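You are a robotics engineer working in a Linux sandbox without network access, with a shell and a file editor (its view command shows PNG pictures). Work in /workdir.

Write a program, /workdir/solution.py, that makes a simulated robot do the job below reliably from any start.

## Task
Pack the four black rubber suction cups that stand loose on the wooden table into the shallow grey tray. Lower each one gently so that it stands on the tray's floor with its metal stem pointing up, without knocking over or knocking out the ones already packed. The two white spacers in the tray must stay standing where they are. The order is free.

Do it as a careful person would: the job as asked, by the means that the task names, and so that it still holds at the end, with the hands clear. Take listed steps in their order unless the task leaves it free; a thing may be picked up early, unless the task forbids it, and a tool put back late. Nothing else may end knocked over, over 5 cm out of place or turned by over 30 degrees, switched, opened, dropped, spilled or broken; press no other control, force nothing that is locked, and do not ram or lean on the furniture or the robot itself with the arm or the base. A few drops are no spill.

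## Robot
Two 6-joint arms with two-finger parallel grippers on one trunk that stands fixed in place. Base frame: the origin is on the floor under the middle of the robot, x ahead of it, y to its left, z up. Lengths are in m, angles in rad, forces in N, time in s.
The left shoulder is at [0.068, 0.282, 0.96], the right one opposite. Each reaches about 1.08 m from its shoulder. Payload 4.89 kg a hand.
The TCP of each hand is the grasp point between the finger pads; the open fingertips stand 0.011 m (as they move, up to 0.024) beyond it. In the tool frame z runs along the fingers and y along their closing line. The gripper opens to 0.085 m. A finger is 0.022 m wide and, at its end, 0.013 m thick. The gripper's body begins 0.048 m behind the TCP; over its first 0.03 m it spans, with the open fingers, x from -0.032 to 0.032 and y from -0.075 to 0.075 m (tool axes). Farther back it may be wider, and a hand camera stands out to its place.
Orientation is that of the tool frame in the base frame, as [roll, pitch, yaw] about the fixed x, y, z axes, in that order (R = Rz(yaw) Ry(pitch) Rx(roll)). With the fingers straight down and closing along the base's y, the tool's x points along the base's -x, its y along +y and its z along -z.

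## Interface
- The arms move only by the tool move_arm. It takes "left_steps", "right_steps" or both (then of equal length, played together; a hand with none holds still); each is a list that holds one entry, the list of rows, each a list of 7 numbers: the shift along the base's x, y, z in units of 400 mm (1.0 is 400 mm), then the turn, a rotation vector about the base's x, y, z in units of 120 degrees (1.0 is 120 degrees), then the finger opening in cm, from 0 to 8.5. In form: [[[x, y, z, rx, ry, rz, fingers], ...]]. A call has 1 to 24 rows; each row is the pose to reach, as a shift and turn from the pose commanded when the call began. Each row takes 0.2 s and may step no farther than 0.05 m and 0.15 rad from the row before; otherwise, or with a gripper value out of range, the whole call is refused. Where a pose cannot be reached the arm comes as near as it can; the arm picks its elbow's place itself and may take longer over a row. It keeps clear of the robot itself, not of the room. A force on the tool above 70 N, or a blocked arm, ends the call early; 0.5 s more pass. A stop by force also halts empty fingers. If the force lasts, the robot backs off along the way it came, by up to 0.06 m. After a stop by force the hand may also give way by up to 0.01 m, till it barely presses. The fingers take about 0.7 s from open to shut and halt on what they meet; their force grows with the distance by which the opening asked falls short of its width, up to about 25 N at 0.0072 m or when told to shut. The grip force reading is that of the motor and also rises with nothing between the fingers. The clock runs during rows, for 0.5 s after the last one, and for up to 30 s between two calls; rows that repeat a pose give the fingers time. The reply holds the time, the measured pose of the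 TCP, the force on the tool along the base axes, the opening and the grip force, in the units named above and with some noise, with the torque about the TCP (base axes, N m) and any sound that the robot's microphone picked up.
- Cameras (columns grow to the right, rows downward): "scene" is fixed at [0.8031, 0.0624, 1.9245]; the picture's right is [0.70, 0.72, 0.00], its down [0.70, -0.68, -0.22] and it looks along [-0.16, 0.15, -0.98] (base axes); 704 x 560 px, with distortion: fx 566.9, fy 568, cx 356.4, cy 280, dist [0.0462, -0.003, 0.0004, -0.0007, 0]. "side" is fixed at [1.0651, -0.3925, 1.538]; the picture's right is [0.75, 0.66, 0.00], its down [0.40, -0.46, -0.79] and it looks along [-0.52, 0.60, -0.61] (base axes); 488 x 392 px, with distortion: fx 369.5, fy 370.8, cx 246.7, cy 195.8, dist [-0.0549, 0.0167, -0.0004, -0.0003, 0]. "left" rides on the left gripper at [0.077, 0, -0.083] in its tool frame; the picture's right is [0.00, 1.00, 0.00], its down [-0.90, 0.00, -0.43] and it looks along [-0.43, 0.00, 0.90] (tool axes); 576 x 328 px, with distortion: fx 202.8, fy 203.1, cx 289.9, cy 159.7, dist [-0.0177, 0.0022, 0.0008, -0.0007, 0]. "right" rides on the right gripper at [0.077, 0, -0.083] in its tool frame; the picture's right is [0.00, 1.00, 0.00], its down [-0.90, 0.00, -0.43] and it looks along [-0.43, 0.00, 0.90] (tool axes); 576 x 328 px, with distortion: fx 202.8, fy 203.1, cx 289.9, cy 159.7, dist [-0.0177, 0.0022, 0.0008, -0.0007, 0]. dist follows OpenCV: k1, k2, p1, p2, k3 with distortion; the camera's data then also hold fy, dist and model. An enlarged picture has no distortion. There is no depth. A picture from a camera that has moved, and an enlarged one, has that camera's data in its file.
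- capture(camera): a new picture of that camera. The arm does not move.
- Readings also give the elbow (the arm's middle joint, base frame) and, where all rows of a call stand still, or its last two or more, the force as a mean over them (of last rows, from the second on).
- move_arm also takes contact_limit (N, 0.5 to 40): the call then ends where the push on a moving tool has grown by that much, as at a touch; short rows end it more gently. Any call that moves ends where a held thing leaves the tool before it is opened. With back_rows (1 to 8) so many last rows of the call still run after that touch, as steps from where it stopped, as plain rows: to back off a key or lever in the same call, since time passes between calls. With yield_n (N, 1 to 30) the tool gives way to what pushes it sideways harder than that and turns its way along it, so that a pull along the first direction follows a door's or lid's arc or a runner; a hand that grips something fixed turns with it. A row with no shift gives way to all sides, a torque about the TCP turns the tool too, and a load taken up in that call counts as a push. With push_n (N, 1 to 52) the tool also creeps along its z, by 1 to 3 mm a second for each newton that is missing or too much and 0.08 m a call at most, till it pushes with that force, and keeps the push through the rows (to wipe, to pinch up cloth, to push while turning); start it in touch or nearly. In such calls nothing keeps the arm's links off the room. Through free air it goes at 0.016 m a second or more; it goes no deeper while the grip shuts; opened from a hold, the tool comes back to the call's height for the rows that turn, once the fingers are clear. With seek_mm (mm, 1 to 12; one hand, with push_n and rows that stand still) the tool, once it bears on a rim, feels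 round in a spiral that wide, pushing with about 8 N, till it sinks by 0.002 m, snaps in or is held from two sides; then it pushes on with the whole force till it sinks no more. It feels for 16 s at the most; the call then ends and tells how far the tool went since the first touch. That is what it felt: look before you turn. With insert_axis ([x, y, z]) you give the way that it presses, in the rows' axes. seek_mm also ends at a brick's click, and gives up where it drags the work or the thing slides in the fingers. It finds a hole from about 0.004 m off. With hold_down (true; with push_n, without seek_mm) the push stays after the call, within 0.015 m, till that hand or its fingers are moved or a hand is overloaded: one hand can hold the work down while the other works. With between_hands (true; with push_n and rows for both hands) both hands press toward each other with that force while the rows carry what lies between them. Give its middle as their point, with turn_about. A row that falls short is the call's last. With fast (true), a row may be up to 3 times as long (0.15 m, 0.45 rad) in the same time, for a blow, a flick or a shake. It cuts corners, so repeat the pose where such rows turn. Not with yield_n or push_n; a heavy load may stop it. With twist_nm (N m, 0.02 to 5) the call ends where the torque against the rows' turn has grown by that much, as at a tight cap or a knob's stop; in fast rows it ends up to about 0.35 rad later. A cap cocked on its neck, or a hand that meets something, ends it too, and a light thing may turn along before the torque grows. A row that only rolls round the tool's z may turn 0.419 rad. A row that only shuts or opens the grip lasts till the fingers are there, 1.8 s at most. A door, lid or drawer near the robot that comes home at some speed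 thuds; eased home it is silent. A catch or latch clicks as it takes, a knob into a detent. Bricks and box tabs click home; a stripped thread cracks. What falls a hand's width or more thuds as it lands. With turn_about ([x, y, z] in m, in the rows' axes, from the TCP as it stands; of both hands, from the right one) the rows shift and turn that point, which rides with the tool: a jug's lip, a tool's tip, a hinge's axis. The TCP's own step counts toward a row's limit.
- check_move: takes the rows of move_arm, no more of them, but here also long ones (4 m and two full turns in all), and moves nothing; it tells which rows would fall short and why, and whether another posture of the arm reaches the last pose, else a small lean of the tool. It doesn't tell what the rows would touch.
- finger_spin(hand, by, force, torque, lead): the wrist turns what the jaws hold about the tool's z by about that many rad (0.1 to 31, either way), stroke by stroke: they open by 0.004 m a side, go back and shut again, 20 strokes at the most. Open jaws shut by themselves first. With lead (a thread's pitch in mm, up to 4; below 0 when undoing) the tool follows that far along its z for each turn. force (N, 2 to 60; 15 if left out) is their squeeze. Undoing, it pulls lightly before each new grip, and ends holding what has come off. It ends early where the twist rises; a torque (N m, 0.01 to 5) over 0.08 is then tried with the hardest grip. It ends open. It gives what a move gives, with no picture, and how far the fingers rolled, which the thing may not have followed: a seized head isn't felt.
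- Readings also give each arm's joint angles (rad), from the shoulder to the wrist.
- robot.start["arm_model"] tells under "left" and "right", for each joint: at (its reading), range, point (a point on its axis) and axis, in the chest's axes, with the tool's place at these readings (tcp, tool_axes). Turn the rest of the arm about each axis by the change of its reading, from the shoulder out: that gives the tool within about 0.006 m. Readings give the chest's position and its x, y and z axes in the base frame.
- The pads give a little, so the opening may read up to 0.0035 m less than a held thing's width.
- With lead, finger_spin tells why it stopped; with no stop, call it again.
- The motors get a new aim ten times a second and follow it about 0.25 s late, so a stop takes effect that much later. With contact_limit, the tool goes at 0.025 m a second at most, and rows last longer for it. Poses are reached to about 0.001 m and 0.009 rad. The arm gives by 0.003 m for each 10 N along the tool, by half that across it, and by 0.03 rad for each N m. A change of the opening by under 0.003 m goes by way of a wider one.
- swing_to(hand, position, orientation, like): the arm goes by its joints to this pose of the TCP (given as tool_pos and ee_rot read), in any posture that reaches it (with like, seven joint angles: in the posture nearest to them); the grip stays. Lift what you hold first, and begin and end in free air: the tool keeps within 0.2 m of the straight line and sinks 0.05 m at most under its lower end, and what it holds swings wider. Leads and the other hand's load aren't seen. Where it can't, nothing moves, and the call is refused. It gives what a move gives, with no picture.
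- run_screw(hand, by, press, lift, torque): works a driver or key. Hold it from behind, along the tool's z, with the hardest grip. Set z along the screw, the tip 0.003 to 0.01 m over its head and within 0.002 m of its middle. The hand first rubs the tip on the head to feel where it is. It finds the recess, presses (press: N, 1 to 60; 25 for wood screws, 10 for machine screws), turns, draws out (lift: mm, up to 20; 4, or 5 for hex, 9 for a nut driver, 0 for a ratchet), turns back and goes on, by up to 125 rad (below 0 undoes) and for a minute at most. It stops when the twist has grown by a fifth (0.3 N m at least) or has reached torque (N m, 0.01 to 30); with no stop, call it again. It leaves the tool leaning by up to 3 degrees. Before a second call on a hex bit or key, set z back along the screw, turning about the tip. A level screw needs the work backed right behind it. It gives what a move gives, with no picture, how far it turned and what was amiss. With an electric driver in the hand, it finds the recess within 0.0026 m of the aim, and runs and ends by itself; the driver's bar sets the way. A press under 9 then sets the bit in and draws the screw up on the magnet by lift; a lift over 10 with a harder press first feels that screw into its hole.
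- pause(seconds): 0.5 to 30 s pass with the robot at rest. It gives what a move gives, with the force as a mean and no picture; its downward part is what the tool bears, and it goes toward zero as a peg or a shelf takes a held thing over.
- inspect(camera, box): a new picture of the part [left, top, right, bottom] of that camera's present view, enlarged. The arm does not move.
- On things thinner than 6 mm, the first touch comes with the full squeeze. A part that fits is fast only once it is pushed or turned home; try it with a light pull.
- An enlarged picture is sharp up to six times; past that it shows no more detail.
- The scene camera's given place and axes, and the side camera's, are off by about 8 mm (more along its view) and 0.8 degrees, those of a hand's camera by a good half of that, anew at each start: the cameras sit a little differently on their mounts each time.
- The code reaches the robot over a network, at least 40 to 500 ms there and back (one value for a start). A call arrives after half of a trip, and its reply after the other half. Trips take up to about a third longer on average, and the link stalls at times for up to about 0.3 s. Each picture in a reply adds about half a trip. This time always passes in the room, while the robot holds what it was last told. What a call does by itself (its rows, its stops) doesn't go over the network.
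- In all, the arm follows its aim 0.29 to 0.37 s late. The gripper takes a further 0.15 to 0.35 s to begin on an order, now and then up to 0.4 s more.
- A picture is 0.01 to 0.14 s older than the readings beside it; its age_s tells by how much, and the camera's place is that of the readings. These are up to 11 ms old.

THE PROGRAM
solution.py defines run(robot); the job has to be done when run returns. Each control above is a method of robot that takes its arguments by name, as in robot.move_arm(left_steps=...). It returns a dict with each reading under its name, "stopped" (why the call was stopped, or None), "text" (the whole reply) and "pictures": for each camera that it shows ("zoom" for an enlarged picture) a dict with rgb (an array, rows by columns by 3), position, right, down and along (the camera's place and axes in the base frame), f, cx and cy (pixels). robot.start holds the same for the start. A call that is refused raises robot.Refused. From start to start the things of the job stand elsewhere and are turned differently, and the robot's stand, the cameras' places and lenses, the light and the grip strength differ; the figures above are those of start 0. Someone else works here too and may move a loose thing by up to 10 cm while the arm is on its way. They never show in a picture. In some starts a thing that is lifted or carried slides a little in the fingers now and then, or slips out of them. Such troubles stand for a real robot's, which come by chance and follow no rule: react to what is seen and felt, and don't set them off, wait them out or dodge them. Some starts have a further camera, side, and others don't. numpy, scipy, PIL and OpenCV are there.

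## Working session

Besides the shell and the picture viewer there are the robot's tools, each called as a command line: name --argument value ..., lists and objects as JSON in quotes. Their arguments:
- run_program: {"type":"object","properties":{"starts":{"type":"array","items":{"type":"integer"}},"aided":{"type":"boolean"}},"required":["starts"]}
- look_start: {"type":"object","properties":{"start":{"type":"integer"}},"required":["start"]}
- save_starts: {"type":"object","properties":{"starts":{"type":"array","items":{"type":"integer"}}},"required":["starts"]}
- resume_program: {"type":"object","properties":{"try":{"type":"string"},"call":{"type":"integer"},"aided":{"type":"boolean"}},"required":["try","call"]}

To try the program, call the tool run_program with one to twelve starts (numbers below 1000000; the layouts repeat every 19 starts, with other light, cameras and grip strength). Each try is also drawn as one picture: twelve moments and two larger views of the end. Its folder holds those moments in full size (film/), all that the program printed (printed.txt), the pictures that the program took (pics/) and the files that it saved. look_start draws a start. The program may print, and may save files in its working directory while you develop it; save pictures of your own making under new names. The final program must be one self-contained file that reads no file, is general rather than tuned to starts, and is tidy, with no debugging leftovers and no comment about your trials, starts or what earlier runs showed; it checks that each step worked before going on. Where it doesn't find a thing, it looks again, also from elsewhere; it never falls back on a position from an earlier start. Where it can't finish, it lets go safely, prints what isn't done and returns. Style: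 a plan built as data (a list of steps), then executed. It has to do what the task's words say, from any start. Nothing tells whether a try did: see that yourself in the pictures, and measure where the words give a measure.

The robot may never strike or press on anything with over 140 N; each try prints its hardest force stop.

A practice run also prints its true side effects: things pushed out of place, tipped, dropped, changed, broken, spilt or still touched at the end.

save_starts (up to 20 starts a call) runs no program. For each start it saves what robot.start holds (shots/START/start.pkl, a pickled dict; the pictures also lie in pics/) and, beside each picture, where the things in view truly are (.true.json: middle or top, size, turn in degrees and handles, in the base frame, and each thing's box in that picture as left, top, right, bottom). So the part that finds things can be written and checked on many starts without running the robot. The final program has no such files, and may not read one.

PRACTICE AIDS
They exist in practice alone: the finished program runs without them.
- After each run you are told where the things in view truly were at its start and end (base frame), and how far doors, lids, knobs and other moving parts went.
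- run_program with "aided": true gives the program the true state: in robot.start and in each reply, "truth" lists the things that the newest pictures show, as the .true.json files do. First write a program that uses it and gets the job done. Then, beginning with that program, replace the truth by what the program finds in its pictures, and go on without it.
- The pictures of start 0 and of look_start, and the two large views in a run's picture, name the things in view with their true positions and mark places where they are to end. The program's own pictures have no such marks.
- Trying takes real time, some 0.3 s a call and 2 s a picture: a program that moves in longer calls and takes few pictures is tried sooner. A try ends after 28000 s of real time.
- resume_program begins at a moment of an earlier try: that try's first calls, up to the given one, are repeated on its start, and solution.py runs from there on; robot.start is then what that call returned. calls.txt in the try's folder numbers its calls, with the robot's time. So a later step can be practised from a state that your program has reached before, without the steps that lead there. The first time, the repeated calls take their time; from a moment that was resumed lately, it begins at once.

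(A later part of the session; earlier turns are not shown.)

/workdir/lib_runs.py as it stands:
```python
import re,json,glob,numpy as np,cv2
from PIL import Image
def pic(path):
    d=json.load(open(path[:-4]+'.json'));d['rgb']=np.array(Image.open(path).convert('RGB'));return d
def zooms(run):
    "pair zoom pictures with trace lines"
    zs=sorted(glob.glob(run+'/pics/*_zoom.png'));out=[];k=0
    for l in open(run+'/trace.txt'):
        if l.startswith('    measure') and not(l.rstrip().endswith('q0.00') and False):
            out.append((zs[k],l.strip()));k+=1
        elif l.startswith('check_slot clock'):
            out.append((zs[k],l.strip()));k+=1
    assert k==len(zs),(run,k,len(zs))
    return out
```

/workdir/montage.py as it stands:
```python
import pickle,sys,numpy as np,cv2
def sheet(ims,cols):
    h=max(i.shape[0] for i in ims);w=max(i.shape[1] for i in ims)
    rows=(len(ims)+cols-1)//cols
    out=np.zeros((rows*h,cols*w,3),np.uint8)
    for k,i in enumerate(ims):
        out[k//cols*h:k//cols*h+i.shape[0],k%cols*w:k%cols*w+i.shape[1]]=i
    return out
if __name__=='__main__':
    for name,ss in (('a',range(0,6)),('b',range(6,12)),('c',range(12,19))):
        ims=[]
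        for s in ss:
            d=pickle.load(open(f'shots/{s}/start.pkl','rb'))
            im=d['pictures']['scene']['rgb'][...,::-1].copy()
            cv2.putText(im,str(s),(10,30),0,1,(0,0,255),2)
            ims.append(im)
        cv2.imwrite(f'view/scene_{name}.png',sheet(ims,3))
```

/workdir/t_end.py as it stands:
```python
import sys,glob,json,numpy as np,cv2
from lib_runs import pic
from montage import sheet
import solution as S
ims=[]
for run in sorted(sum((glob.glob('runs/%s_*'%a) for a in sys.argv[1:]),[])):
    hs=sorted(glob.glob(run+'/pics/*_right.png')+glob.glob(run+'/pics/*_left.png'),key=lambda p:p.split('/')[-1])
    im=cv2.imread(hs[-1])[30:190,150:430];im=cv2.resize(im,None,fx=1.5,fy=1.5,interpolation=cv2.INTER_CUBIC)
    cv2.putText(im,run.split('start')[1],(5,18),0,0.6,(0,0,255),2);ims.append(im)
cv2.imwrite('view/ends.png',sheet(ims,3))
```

run_program --starts '[167637,102970,96653,433949,832155,193438,492144,379178,532203,138527,610898,784382]'

```text
start 167637: the program ran to its end; ended at 242 s after 120 calls; force stops 0; side effects: none; picture: runs/038_start167637/film.png
truly, at the start (base frame, m): spare suction cup middle [0.603, 0.133, 0.934], turned 164.0 degrees; seal tray top [0.75, 0.155, 0.924], turned -90.0 degrees; spare suction cup middle [0.824, 0.529, 0.934], turned -90.0 degrees; spare suction cup middle [0.758, -0.104, 0.934], turned 179.0 degrees; spare suction cup middle [0.666, -0.121, 0.934], turned 28.0 degrees; white nylon spacer middle [0.775, 0.24, 0.936], turned -90.0 degrees; white nylon spacer middle [0.725, 0.07, 0.936], turned -90.0 degrees; brass thumb nut middle [0.73, -0.165, 0.928], turned -90.0 degrees; grey seal tray middle [0.75, 0.155, 0.927], turned -90.0 degrees
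truly, at the end (base frame, m): spare suction cup middle [0.768, 0.173, 0.938], turned -168.0 degrees; seal tray top [0.75, 0.155, 0.924], turned -90.0 degrees; spare suction cup middle [0.732, 0.212, 0.938], turned -107.0 degrees; spare suction cup middle [0.768, 0.096, 0.938], turned -161.0 degrees; spare suction cup middle [0.732, 0.133, 0.938], turned 67.0 degrees; white nylon spacer middle [0.775, 0.24, 0.936], turned -90.0 degrees; white nylon spacer middle [0.725, 0.07, 0.936], turned -90.0 degrees
truly, parts that move: roller wheel turns from 0 (shut) to 360 (open) degrees: 0 at the start, 0 to 0 on the way, 0 at the end
All four cups stand in the tray.

start 102970: the program ran to its end; ended at 236 s after 127 calls; force stops 0; side effects: none; picture: runs/038_start102970/film.png
truly, at the start (base frame, m): spare suction cup middle [0.765, 0.397, 0.934], turned 70.0 degrees; seal tray top [0.75, 0.088, 0.924], turned -90.0 degrees; spare suction cup middle [0.592, 0.301, 0.934], turned 138.0 degrees; spare suction cup middle [0.849, -0.063, 0.934], turned 70.0 degrees; spare suction cup middle [0.85, 0.006, 0.934], turned 113.0 degrees; white nylon spacer middle [0.775, 0.173, 0.936], turned -90.0 degrees; white nylon spacer middle [0.725, 0.003, 0.936], turned -90.0 degrees; roller wheel middle [0.88, 0.5, 0.936], turned to 0.0 degrees (shut 0.0, open 360.0); seam roller middle [0.888, 0.588, 0.934], turned -90.0 degrees; grey seal tray middle [0.75, 0.088, 0.927], turned -90.0 degrees
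truly, at the end (base frame, m): spare suction cup middle [0.767, 0.107, 0.938], turned 68.0 degrees; seal tray top [0.749, 0.088, 0.924], turned -90.0 degrees; spare suction cup middle [0.732, 0.147, 0.938], turned 127.0 degrees; spare suction cup middle [0.731, 0.07, 0.938], turned 62.0 degrees; spare suction cup middle [0.768, 0.029, 0.938], turned 154.0 degrees; white nylon spacer middle [0.774, 0.173, 0.936], turned -90.0 degrees; white nylon spacer middle [0.724, 0.003, 0.936], turned -90.0 degrees
truly, parts that move: roller wheel turns from 0 (shut) to 360 (open) degrees: 0 at the start, 0 to 0 on the way, 0 at the end
reach_for_cup: the cup is not seen where it was
All four cups stand in the tray.

start 96653: the program ran to its end; ended at 242 s after 132 calls; force stops 0; side effects: none; picture: runs/038_start96653/film.png
truly, at the start (base frame, m): spare suction cup middle [0.603, 0.133, 0.934], turned 164.0 degrees; seal tray top [0.75, 0.155, 0.924], turned -90.0 degrees; spare suction cup middle [0.824, 0.529, 0.934], turned -90.0 degrees; spare suction cup middle [0.758, -0.104, 0.934], turned 179.0 degrees; spare suction cup middle [0.666, -0.121, 0.934], turned 28.0 degrees; white nylon spacer middle [0.775, 0.24, 0.936], turned -90.0 degrees; white nylon spacer middle [0.725, 0.07, 0.936], turned -90.0 degrees; brass thumb nut middle [0.73, -0.165, 0.928], turned -90.0 degrees; grey seal tray middle [0.75, 0.155, 0.927], turned -90.0 degrees
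truly, at the end (base frame, m): spare suction cup middle [0.769, 0.174, 0.938], turned -169.0 degrees; seal tray top [0.75, 0.155, 0.924], turned -90.0 degrees; spare suction cup middle [0.732, 0.211, 0.938], turned -107.0 degrees; spare suction cup middle [0.77, 0.095, 0.938], turned -159.0 degrees; spare suction cup middle [0.735, 0.135, 0.938], turned 68.0 degrees; white nylon spacer middle [0.775, 0.24, 0.936], turned -90.0 degrees; white nylon spacer middle [0.725, 0.07, 0.936], turned -90.0 degrees
truly, parts that move: roller wheel turns from 0 (shut) to 360 (open) degrees: 0 at the start, 0 to 0 on the way, 0 at the end
carry_cup: stopped in row 13 (left hand): the held thing left the tool; the commanded pose is now the measured one
All four cups stand in the tray.

start 433949: the program ran to its end; ended at 293 s after 148 calls; force stops 0; side effects: none; picture: runs/038_start433949/film.png
truly, at the start (base frame, m): spare suction cup middle [0.84, 0.204, 0.934], turned -44.0 degrees; seal tray top [0.75, -0.15, 0.924], turned -90.0 degrees; spare suction cup middle [0.587, 0.083, 0.934], turned -57.0 degrees; spare suction cup middle [0.735, -0.581, 0.934], turned -118.0 degrees; spare suction cup middle [0.748, -0.387, 0.934], turned -47.0 degrees; white nylon spacer middle [0.775, -0.065, 0.936], turned -90.0 degrees; white nylon spacer middle [0.725, -0.235, 0.936], turned -90.0 degrees; brass thumb nut middle [0.73, -0.47, 0.928], turned -90.0 degrees; grey seal tray middle [0.75, -0.15, 0.927], turned -90.0 degrees
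truly, at the end (base frame, m): spare suction cup middle [0.768, -0.131, 0.938], turned -68.0 degrees; seal tray top [0.75, -0.15, 0.924], turned -90.0 degrees; spare suction cup middle [0.731, -0.093, 0.938], turned -64.0 degrees; spare suction cup middle [0.768, -0.209, 0.938], turned -73.0 degrees; spare suction cup middle [0.732, -0.17, 0.938], turned -10.0 degrees; white nylon spacer middle [0.775, -0.065, 0.936], turned -90.0 degrees; white nylon spacer middle [0.725, -0.235, 0.936], turned -90.0 degrees; brass thumb nut middle [0.73, -0.47, 0.928], turned -90.0 degrees
truly, parts that move: roller wheel turns from 0 (shut) to 360 (open) degrees: 0 at the start, 0 to 0 on the way, 0 at the end
carry_cup: stopped in row 11 (right hand): the held thing left the tool; the commanded pose is now the measured one
All four cups stand in the tray.

start 832155: the program ran to its end; ended at 261 s after 136 calls; force stops 0; side effects: none; picture: runs/038_start832155/film.png
truly, at the start (base frame, m): spare suction cup middle [0.683, 0.515, 0.934], turned -116.0 degrees; seal tray top [0.7, 0.112, 0.924], turned -90.0 degrees; spare suction cup middle [0.811, 0.343, 0.934], turned 6.0 degrees; spare suction cup middle [0.584, 0.031, 0.934], turned -159.0 degrees; spare suction cup middle [0.768, -0.158, 0.934], turned -92.0 degrees; white nylon spacer middle [0.725, 0.197, 0.936], turned -90.0 degrees; white nylon spacer middle [0.675, 0.027, 0.936], turned -90.0 degrees; roller wheel middle [0.83, 0.55, 0.936], turned to 0.0 degrees (shut 0.0, open 360.0); brass thumb nut middle [0.68, -0.208, 0.928], turned -90.0 degrees; seam roller middle [0.838, 0.638, 0.934], turned -90.0 degrees; grey seal tray middle [0.7, 0.112, 0.927], turned -90.0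 degrees
truly, at the end (base frame, m): spare suction cup middle [0.682, 0.169, 0.938], turned -157.0 degrees; seal tray top [0.7, 0.112, 0.924], turned -90.0 degrees; spare suction cup middle [0.719, 0.131, 0.938], turned 6.0 degrees; spare suction cup middle [0.683, 0.092, 0.938], turned -118.0 degrees; spare suction cup middle [0.718, 0.053, 0.938], turned -53.0 degrees; white nylon spacer middle [0.724, 0.197, 0.936], turned -90.0 degrees; white nylon spacer middle [0.675, 0.027, 0.936], turned -90.0 degrees
truly, parts that move: roller wheel turns from 0 (shut) to 360 (open) degrees: 0 at the start, 0 to 0 on the way, 0 at the end
reach_for_cup: the cup is not seen where it was
All four cups stand in the tray.

start 193438: the program ran to its end; ended at 257 s after 125 calls; force stops 0; side effects: none; picture: runs/038_start193438/film.png
truly, at the start (base frame, m): spare suction cup middle [0.675, 0.549, 0.934], turned 128.0 degrees; seal tray top [0.75, 0.174, 0.924], turned -90.0 degrees; spare suction cup middle [0.821, 0.543, 0.934], turned -125.0 degrees; spare suction cup middle [0.7, -0.096, 0.934], turned 3.0 degrees; spare suction cup middle [0.858, -0.173, 0.934], turned 45.0 degrees; white nylon spacer middle [0.775, 0.259, 0.936], turned -90.0 degrees; white nylon spacer middle [0.725, 0.089, 0.936], turned -90.0 degrees; brass thumb nut middle [0.73, -0.146, 0.928], turned -90.0 degrees; grey seal tray middle [0.75, 0.174, 0.927], turned -90.0 degrees; roller wheel middle [0.88, 0.55, 0.936], turned to 0.0 degrees (shut 0.0, open 360.0); seam roller middle [0.888, 0.638, 0.934], turned -90.0 degrees
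truly, at the end (base frame, m): spare suction cup middle [0.732, 0.23, 0.938], turned 74.0 degrees; seal tray top [0.749, 0.174, 0.924], turned -90.0 degrees; spare suction cup middle [0.768, 0.192, 0.938], turned -168.0 degrees; spare suction cup middle [0.732, 0.152, 0.938], turned 8.0 degrees; spare suction cup middle [0.767, 0.114, 0.938], turned 67.0 degrees; white nylon spacer middle [0.775, 0.259, 0.936], turned -90.0 degrees; white nylon spacer middle [0.724, 0.09, 0.936], turned -90.0 degrees
truly, parts that move: roller wheel turns from 0 (shut) to 360 (open) degrees: 0 at the start, 0 to 0 on the way, 0 at the end
All four cups stand in the tray.

start 492144: the program ran to its end; ended at 208 s after 110 calls; force stops 0; side effects: none; picture: runs/038_start492144/film.png
truly, at the start (base frame, m): spare suction cup middle [0.643, 0.027, 0.934], turned -86.0 degrees; seal tray top [0.8, -0.124, 0.924], turned -90.0 degrees; spare suction cup middle [0.716, 0.134, 0.934], turned -87.0 degrees; spare suction cup middle [0.62, -0.402, 0.934], turned 162.0 degrees; spare suction cup middle [0.872, -0.553, 0.934], turned -35.0 degrees; white nylon spacer middle [0.825, -0.039, 0.936], turned -90.0 degrees; white nylon spacer middle [0.775, -0.209, 0.936], turned -90.0 degrees; brass thumb nut middle [0.78, -0.444, 0.928], turned -90.0 degrees
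truly, at the end (base frame, m): spare suction cup middle [0.818, -0.105, 0.938], turned -126.0 degrees; seal tray top [0.8, -0.124, 0.924], turned -90.0 degrees; spare suction cup middle [0.782, -0.067, 0.938], turned -125.0 degrees; spare suction cup middle [0.781, -0.144, 0.938], turned 171.0 degrees; spare suction cup middle [0.817, -0.184, 0.938], turned -13.0 degrees; white nylon spacer middle [0.825, -0.039, 0.936], turned -90.0 degrees; white nylon spacer middle [0.775, -0.209, 0.936], turned -90.0 degrees
All four cups stand in the tray.

start 379178: the program ran to its end; ended at 265 s after 128 calls; force stops 0; side effects: none; picture: runs/038_start379178/film.png
truly, at the start (base frame, m): spare suction cup middle [0.762, 0.377, 0.934], turned -140.0 degrees; seal tray top [0.77, 0.0, 0.924], turned -90.0 degrees; spare suction cup middle [0.772, 0.191, 0.934], turned -109.0 degrees; spare suction cup middle [0.669, -0.308, 0.934], turned -45.0 degrees; spare suction cup middle [0.9, -0.012, 0.934], turned 61.0 degrees; white nylon spacer middle [0.795, 0.085, 0.936], turned -90.0 degrees; white nylon spacer middle [0.745, -0.085, 0.936], turned -90.0 degrees; grey seal tray middle [0.77, 0.0, 0.927], turned -90.0 degrees
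truly, at the end (base frame, m): spare suction cup middle [0.754, 0.055, 0.938], turned -163.0 degrees; seal tray top [0.77, 0.0, 0.924], turned -90.0 degrees; spare suction cup middle [0.791, 0.014, 0.938], turned -120.0 degrees; spare suction cup middle [0.79, -0.061, 0.938], turned -3.0 degrees; spare suction cup middle [0.755, -0.023, 0.938], turned 57.0 degrees; white nylon spacer middle [0.795, 0.085, 0.936], turned -90.0 degrees; white nylon spacer middle [0.745, -0.085, 0.936], turned -90.0 degrees
truly, parts that move: roller wheel turns from 0 (shut) to 360 (open) degrees: 0 at the start, 0 to 0 on the way, 0 at the end
All four cups stand in the tray.

start 532203: the program ran to its end; ended at 260 s after 117 calls; force stops 0; side effects: none; picture: runs/038_start532203/film.png
truly, at the start (base frame, m): spare suction cup middle [0.598, 0.07, 0.934], turned 42.0 degrees; seal tray top [0.75, 0.063, 0.924], turned -90.0 degrees; spare suction cup middle [0.893, 0.446, 0.934], turned -111.0 degrees; spare suction cup middle [0.57, -0.277, 0.934], turned -83.0 degrees; spare suction cup middle [0.613, -0.134, 0.934], turned -94.0 degrees; white nylon spacer middle [0.775, 0.148, 0.936], turned -90.0 degrees; white nylon spacer middle [0.725, -0.022, 0.936], turned -90.0 degrees; brass thumb nut middle [0.73, -0.257, 0.928], turned -90.0 degrees; grey seal tray middle [0.75, 0.063, 0.927], turned -90.0 degrees
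truly, at the end (base frame, m): spare suction cup middle [0.767, 0.078, 0.938], turned 64.0 degrees; seal tray top [0.75, 0.063, 0.924], turned -90.0 degrees; spare suction cup middle [0.731, 0.116, 0.938], turned -98.0 degrees; spare suction cup middle [0.768, 0.001, 0.938], turned -47.0 degrees; spare suction cup middle [0.73, 0.039, 0.938], turned -58.0 degrees; white nylon spacer middle [0.775, 0.148, 0.936], turned -90.0 degrees; white nylon spacer middle [0.725, -0.022, 0.936], turned -90.0 degrees
truly, parts that move: roller wheel turns from 0 (shut) to 360 (open) degrees: 0 at the start, 0 to 0 on the way, 0 at the end
All four cups stand in the tray.

start 138527: the program ran to its end; ended at 250 s after 129 calls; force stops 0; side effects: none; picture: runs/038_start138527/film.png
truly, at the start (base frame, m): spare suction cup middle [0.909, 0.24, 0.934], turned -89.0 degrees; seal tray top [0.8, -0.097, 0.924], turned -90.0 degrees; spare suction cup middle [0.842, 0.248, 0.934], turned 142.0 degrees; spare suction cup middle [0.719, -0.541, 0.934], turned 157.0 degrees; spare suction cup middle [0.816, -0.477, 0.934], turned 0.0 degrees; white nylon spacer middle [0.825, -0.012, 0.936], turned -90.0 degrees; white nylon spacer middle [0.775, -0.182, 0.936], turned -90.0 degrees; brass thumb nut middle [0.78, -0.417, 0.928], turned -90.0 degrees; grey seal tray middle [0.8, -0.097, 0.927], turned -90.0 degrees
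truly, at the end (base frame, m): spare suction cup middle [0.821, -0.083, 0.938], turned -123.0 degrees; seal tray top [0.8, -0.097, 0.924], turned -90.0 degrees; spare suction cup middle [0.784, -0.043, 0.938], turned 133.0 degrees; spare suction cup middle [0.784, -0.12, 0.938], turned 173.0 degrees; spare suction cup middle [0.821, -0.159, 0.938], turned 48.0 degrees; white nylon spacer middle [0.825, -0.012, 0.936], turned -90.0 degrees; white nylon spacer middle [0.775, -0.182, 0.936], turned -90.0 degrees
truly, parts that move: roller wheel turns from 0 (shut) to 360 (open) degrees: 0 at the start, 0 to 0 on the way, 0 at the end
All four cups stand in the tray.

start 610898: the program ran to its end; ended at 228 s after 111 calls; force stops 0; side effects: none; picture: runs/038_start610898/film.png
truly, at the start (base frame, m): spare suction cup middle [0.894, 0.409, 0.934], turned 151.0 degrees; seal tray top [0.75, 0.2, 0.924], turned -90.0 degrees; spare suction cup middle [0.658, 0.216, 0.934], turned 168.0 degrees; spare suction cup middle [0.871, -0.038, 0.934], turned -159.0 degrees; spare suction cup middle [0.762, -0.025, 0.934], turned 28.0 degrees; white nylon spacer middle [0.775, 0.285, 0.936], turned -90.0 degrees; white nylon spacer middle [0.725, 0.115, 0.936], turned -90.0 degrees
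truly, at the end (base frame, m): spare suction cup middle [0.768, 0.219, 0.938], turned 133.0 degrees; seal tray top [0.75, 0.199, 0.924], turned -90.0 degrees; spare suction cup middle [0.731, 0.258, 0.938], turned -164.0 degrees; spare suction cup middle [0.768, 0.141, 0.938], turned -156.0 degrees; spare suction cup middle [0.731, 0.18, 0.938], turned 70.0 degrees; white nylon spacer middle [0.775, 0.284, 0.936], turned -90.0 degrees; white nylon spacer middle [0.725, 0.114, 0.936], turned -90.0 degrees
truly, parts that move: roller wheel turns from 0 (shut) to 360 (open) degrees: 0 at the start, 0 to 0 on the way, 0 at the end
All four cups stand in the tray.

start 784382: the program ran to its end; ended at 239 s after 120 calls; force stops 0; side effects: none; picture: runs/038_start784382/film.png
truly, at the start (base frame, m): spare suction cup middle [0.582, 0.158, 0.934], turned -32.0 degrees; seal tray top [0.7, -0.072, 0.924], turned -90.0 degrees; spare suction cup middle [0.821, 0.026, 0.934], turned 10.0 degrees; spare suction cup middle [0.694, -0.478, 0.934], turned 78.0 degrees; spare suction cup middle [0.67, -0.248, 0.934], turned -156.0 degrees; white nylon spacer middle [0.725, 0.013, 0.936], turned -90.0 degrees; white nylon spacer middle [0.675, -0.157, 0.936], turned -90.0 degrees; brass thumb nut middle [0.68, -0.392, 0.928], turned -90.0 degrees; grey seal tray middle [0.7, -0.072, 0.927], turned -90.0 degrees
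truly, at the end (base frame, m): spare suction cup middle [0.682, -0.013, 0.938], turned -57.0 degrees; seal tray top [0.7, -0.073, 0.924], turned -90.0 degrees; spare suction cup middle [0.719, -0.054, 0.938], turned 0.0 degrees; spare suction cup middle [0.719, -0.131, 0.938], turned 114.0 degrees; spare suction cup middle [0.683, -0.092, 0.938], turned -122.0 degrees; white nylon spacer middle [0.725, 0.012, 0.936], turned -90.0 degrees; white nylon spacer middle [0.675, -0.158, 0.936], turned -90.0 degrees; brass thumb nut middle [0.68, -0.392, 0.928], turned -90.0 degrees
truly, parts that move: roller wheel turns from 0 (shut) to 360 (open) degrees: 0 at the start, 0 to 0 on the way, 0 at the end
All four cups stand in the tray.
```

```bash
cd /workdir; sed -i 's/fx=1.5,fy=1.5/fx=1.1,fy=1.1/; s/sheet(ims,3)/sheet(ims,4)/' t_end.py; python3 t_end.py 037 038; cmp solution.py final_v6.py && cmp solution.py runs/038_start784382/solution.py && echo same; grep -n "open(\|import \|print(" solution.py; cat runs/03[78]_*/printed.txt | sed 's/stopped in row.*/left the tool/' | sort | uniq -c; grep -l carry_cup runs/03[78]_*/printed.txt | wc -l
```

```text
same
9:from copy import copy
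10:from dataclasses import dataclass
11:from itertools import permutations, product
13:import cv2
14:import numpy as np
15:from scipy import ndimage
16:from scipy.optimize import least_squares, minimize
17:from scipy.spatial import cKDTree
18:from scipy.spatial.transform import Rotation, Slerp
1268:            print(f"{step.__name__}: {setback}")
1291:    print("Not done: " + "; ".join(undone) if undone else "All four cups stand in the tray.")
     24 All four cups stand in the tray.
      6 carry_cup: left the tool
      1 carry_cup: the cup slipped out of the fingers
      4 reach_for_cup: the cup is not seen where it was
5
```

View /workdir/view/ends.png

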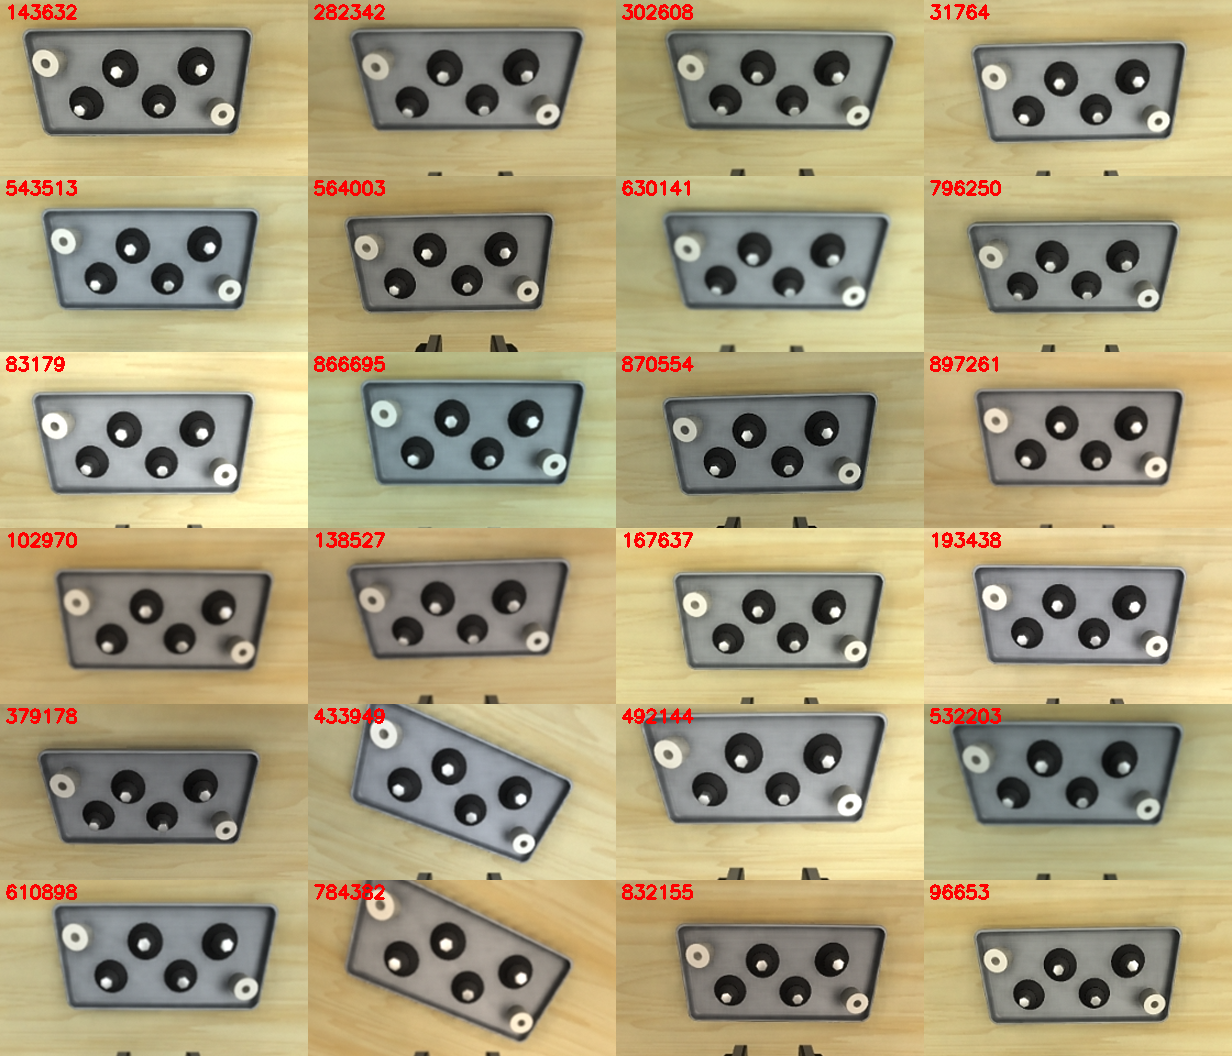

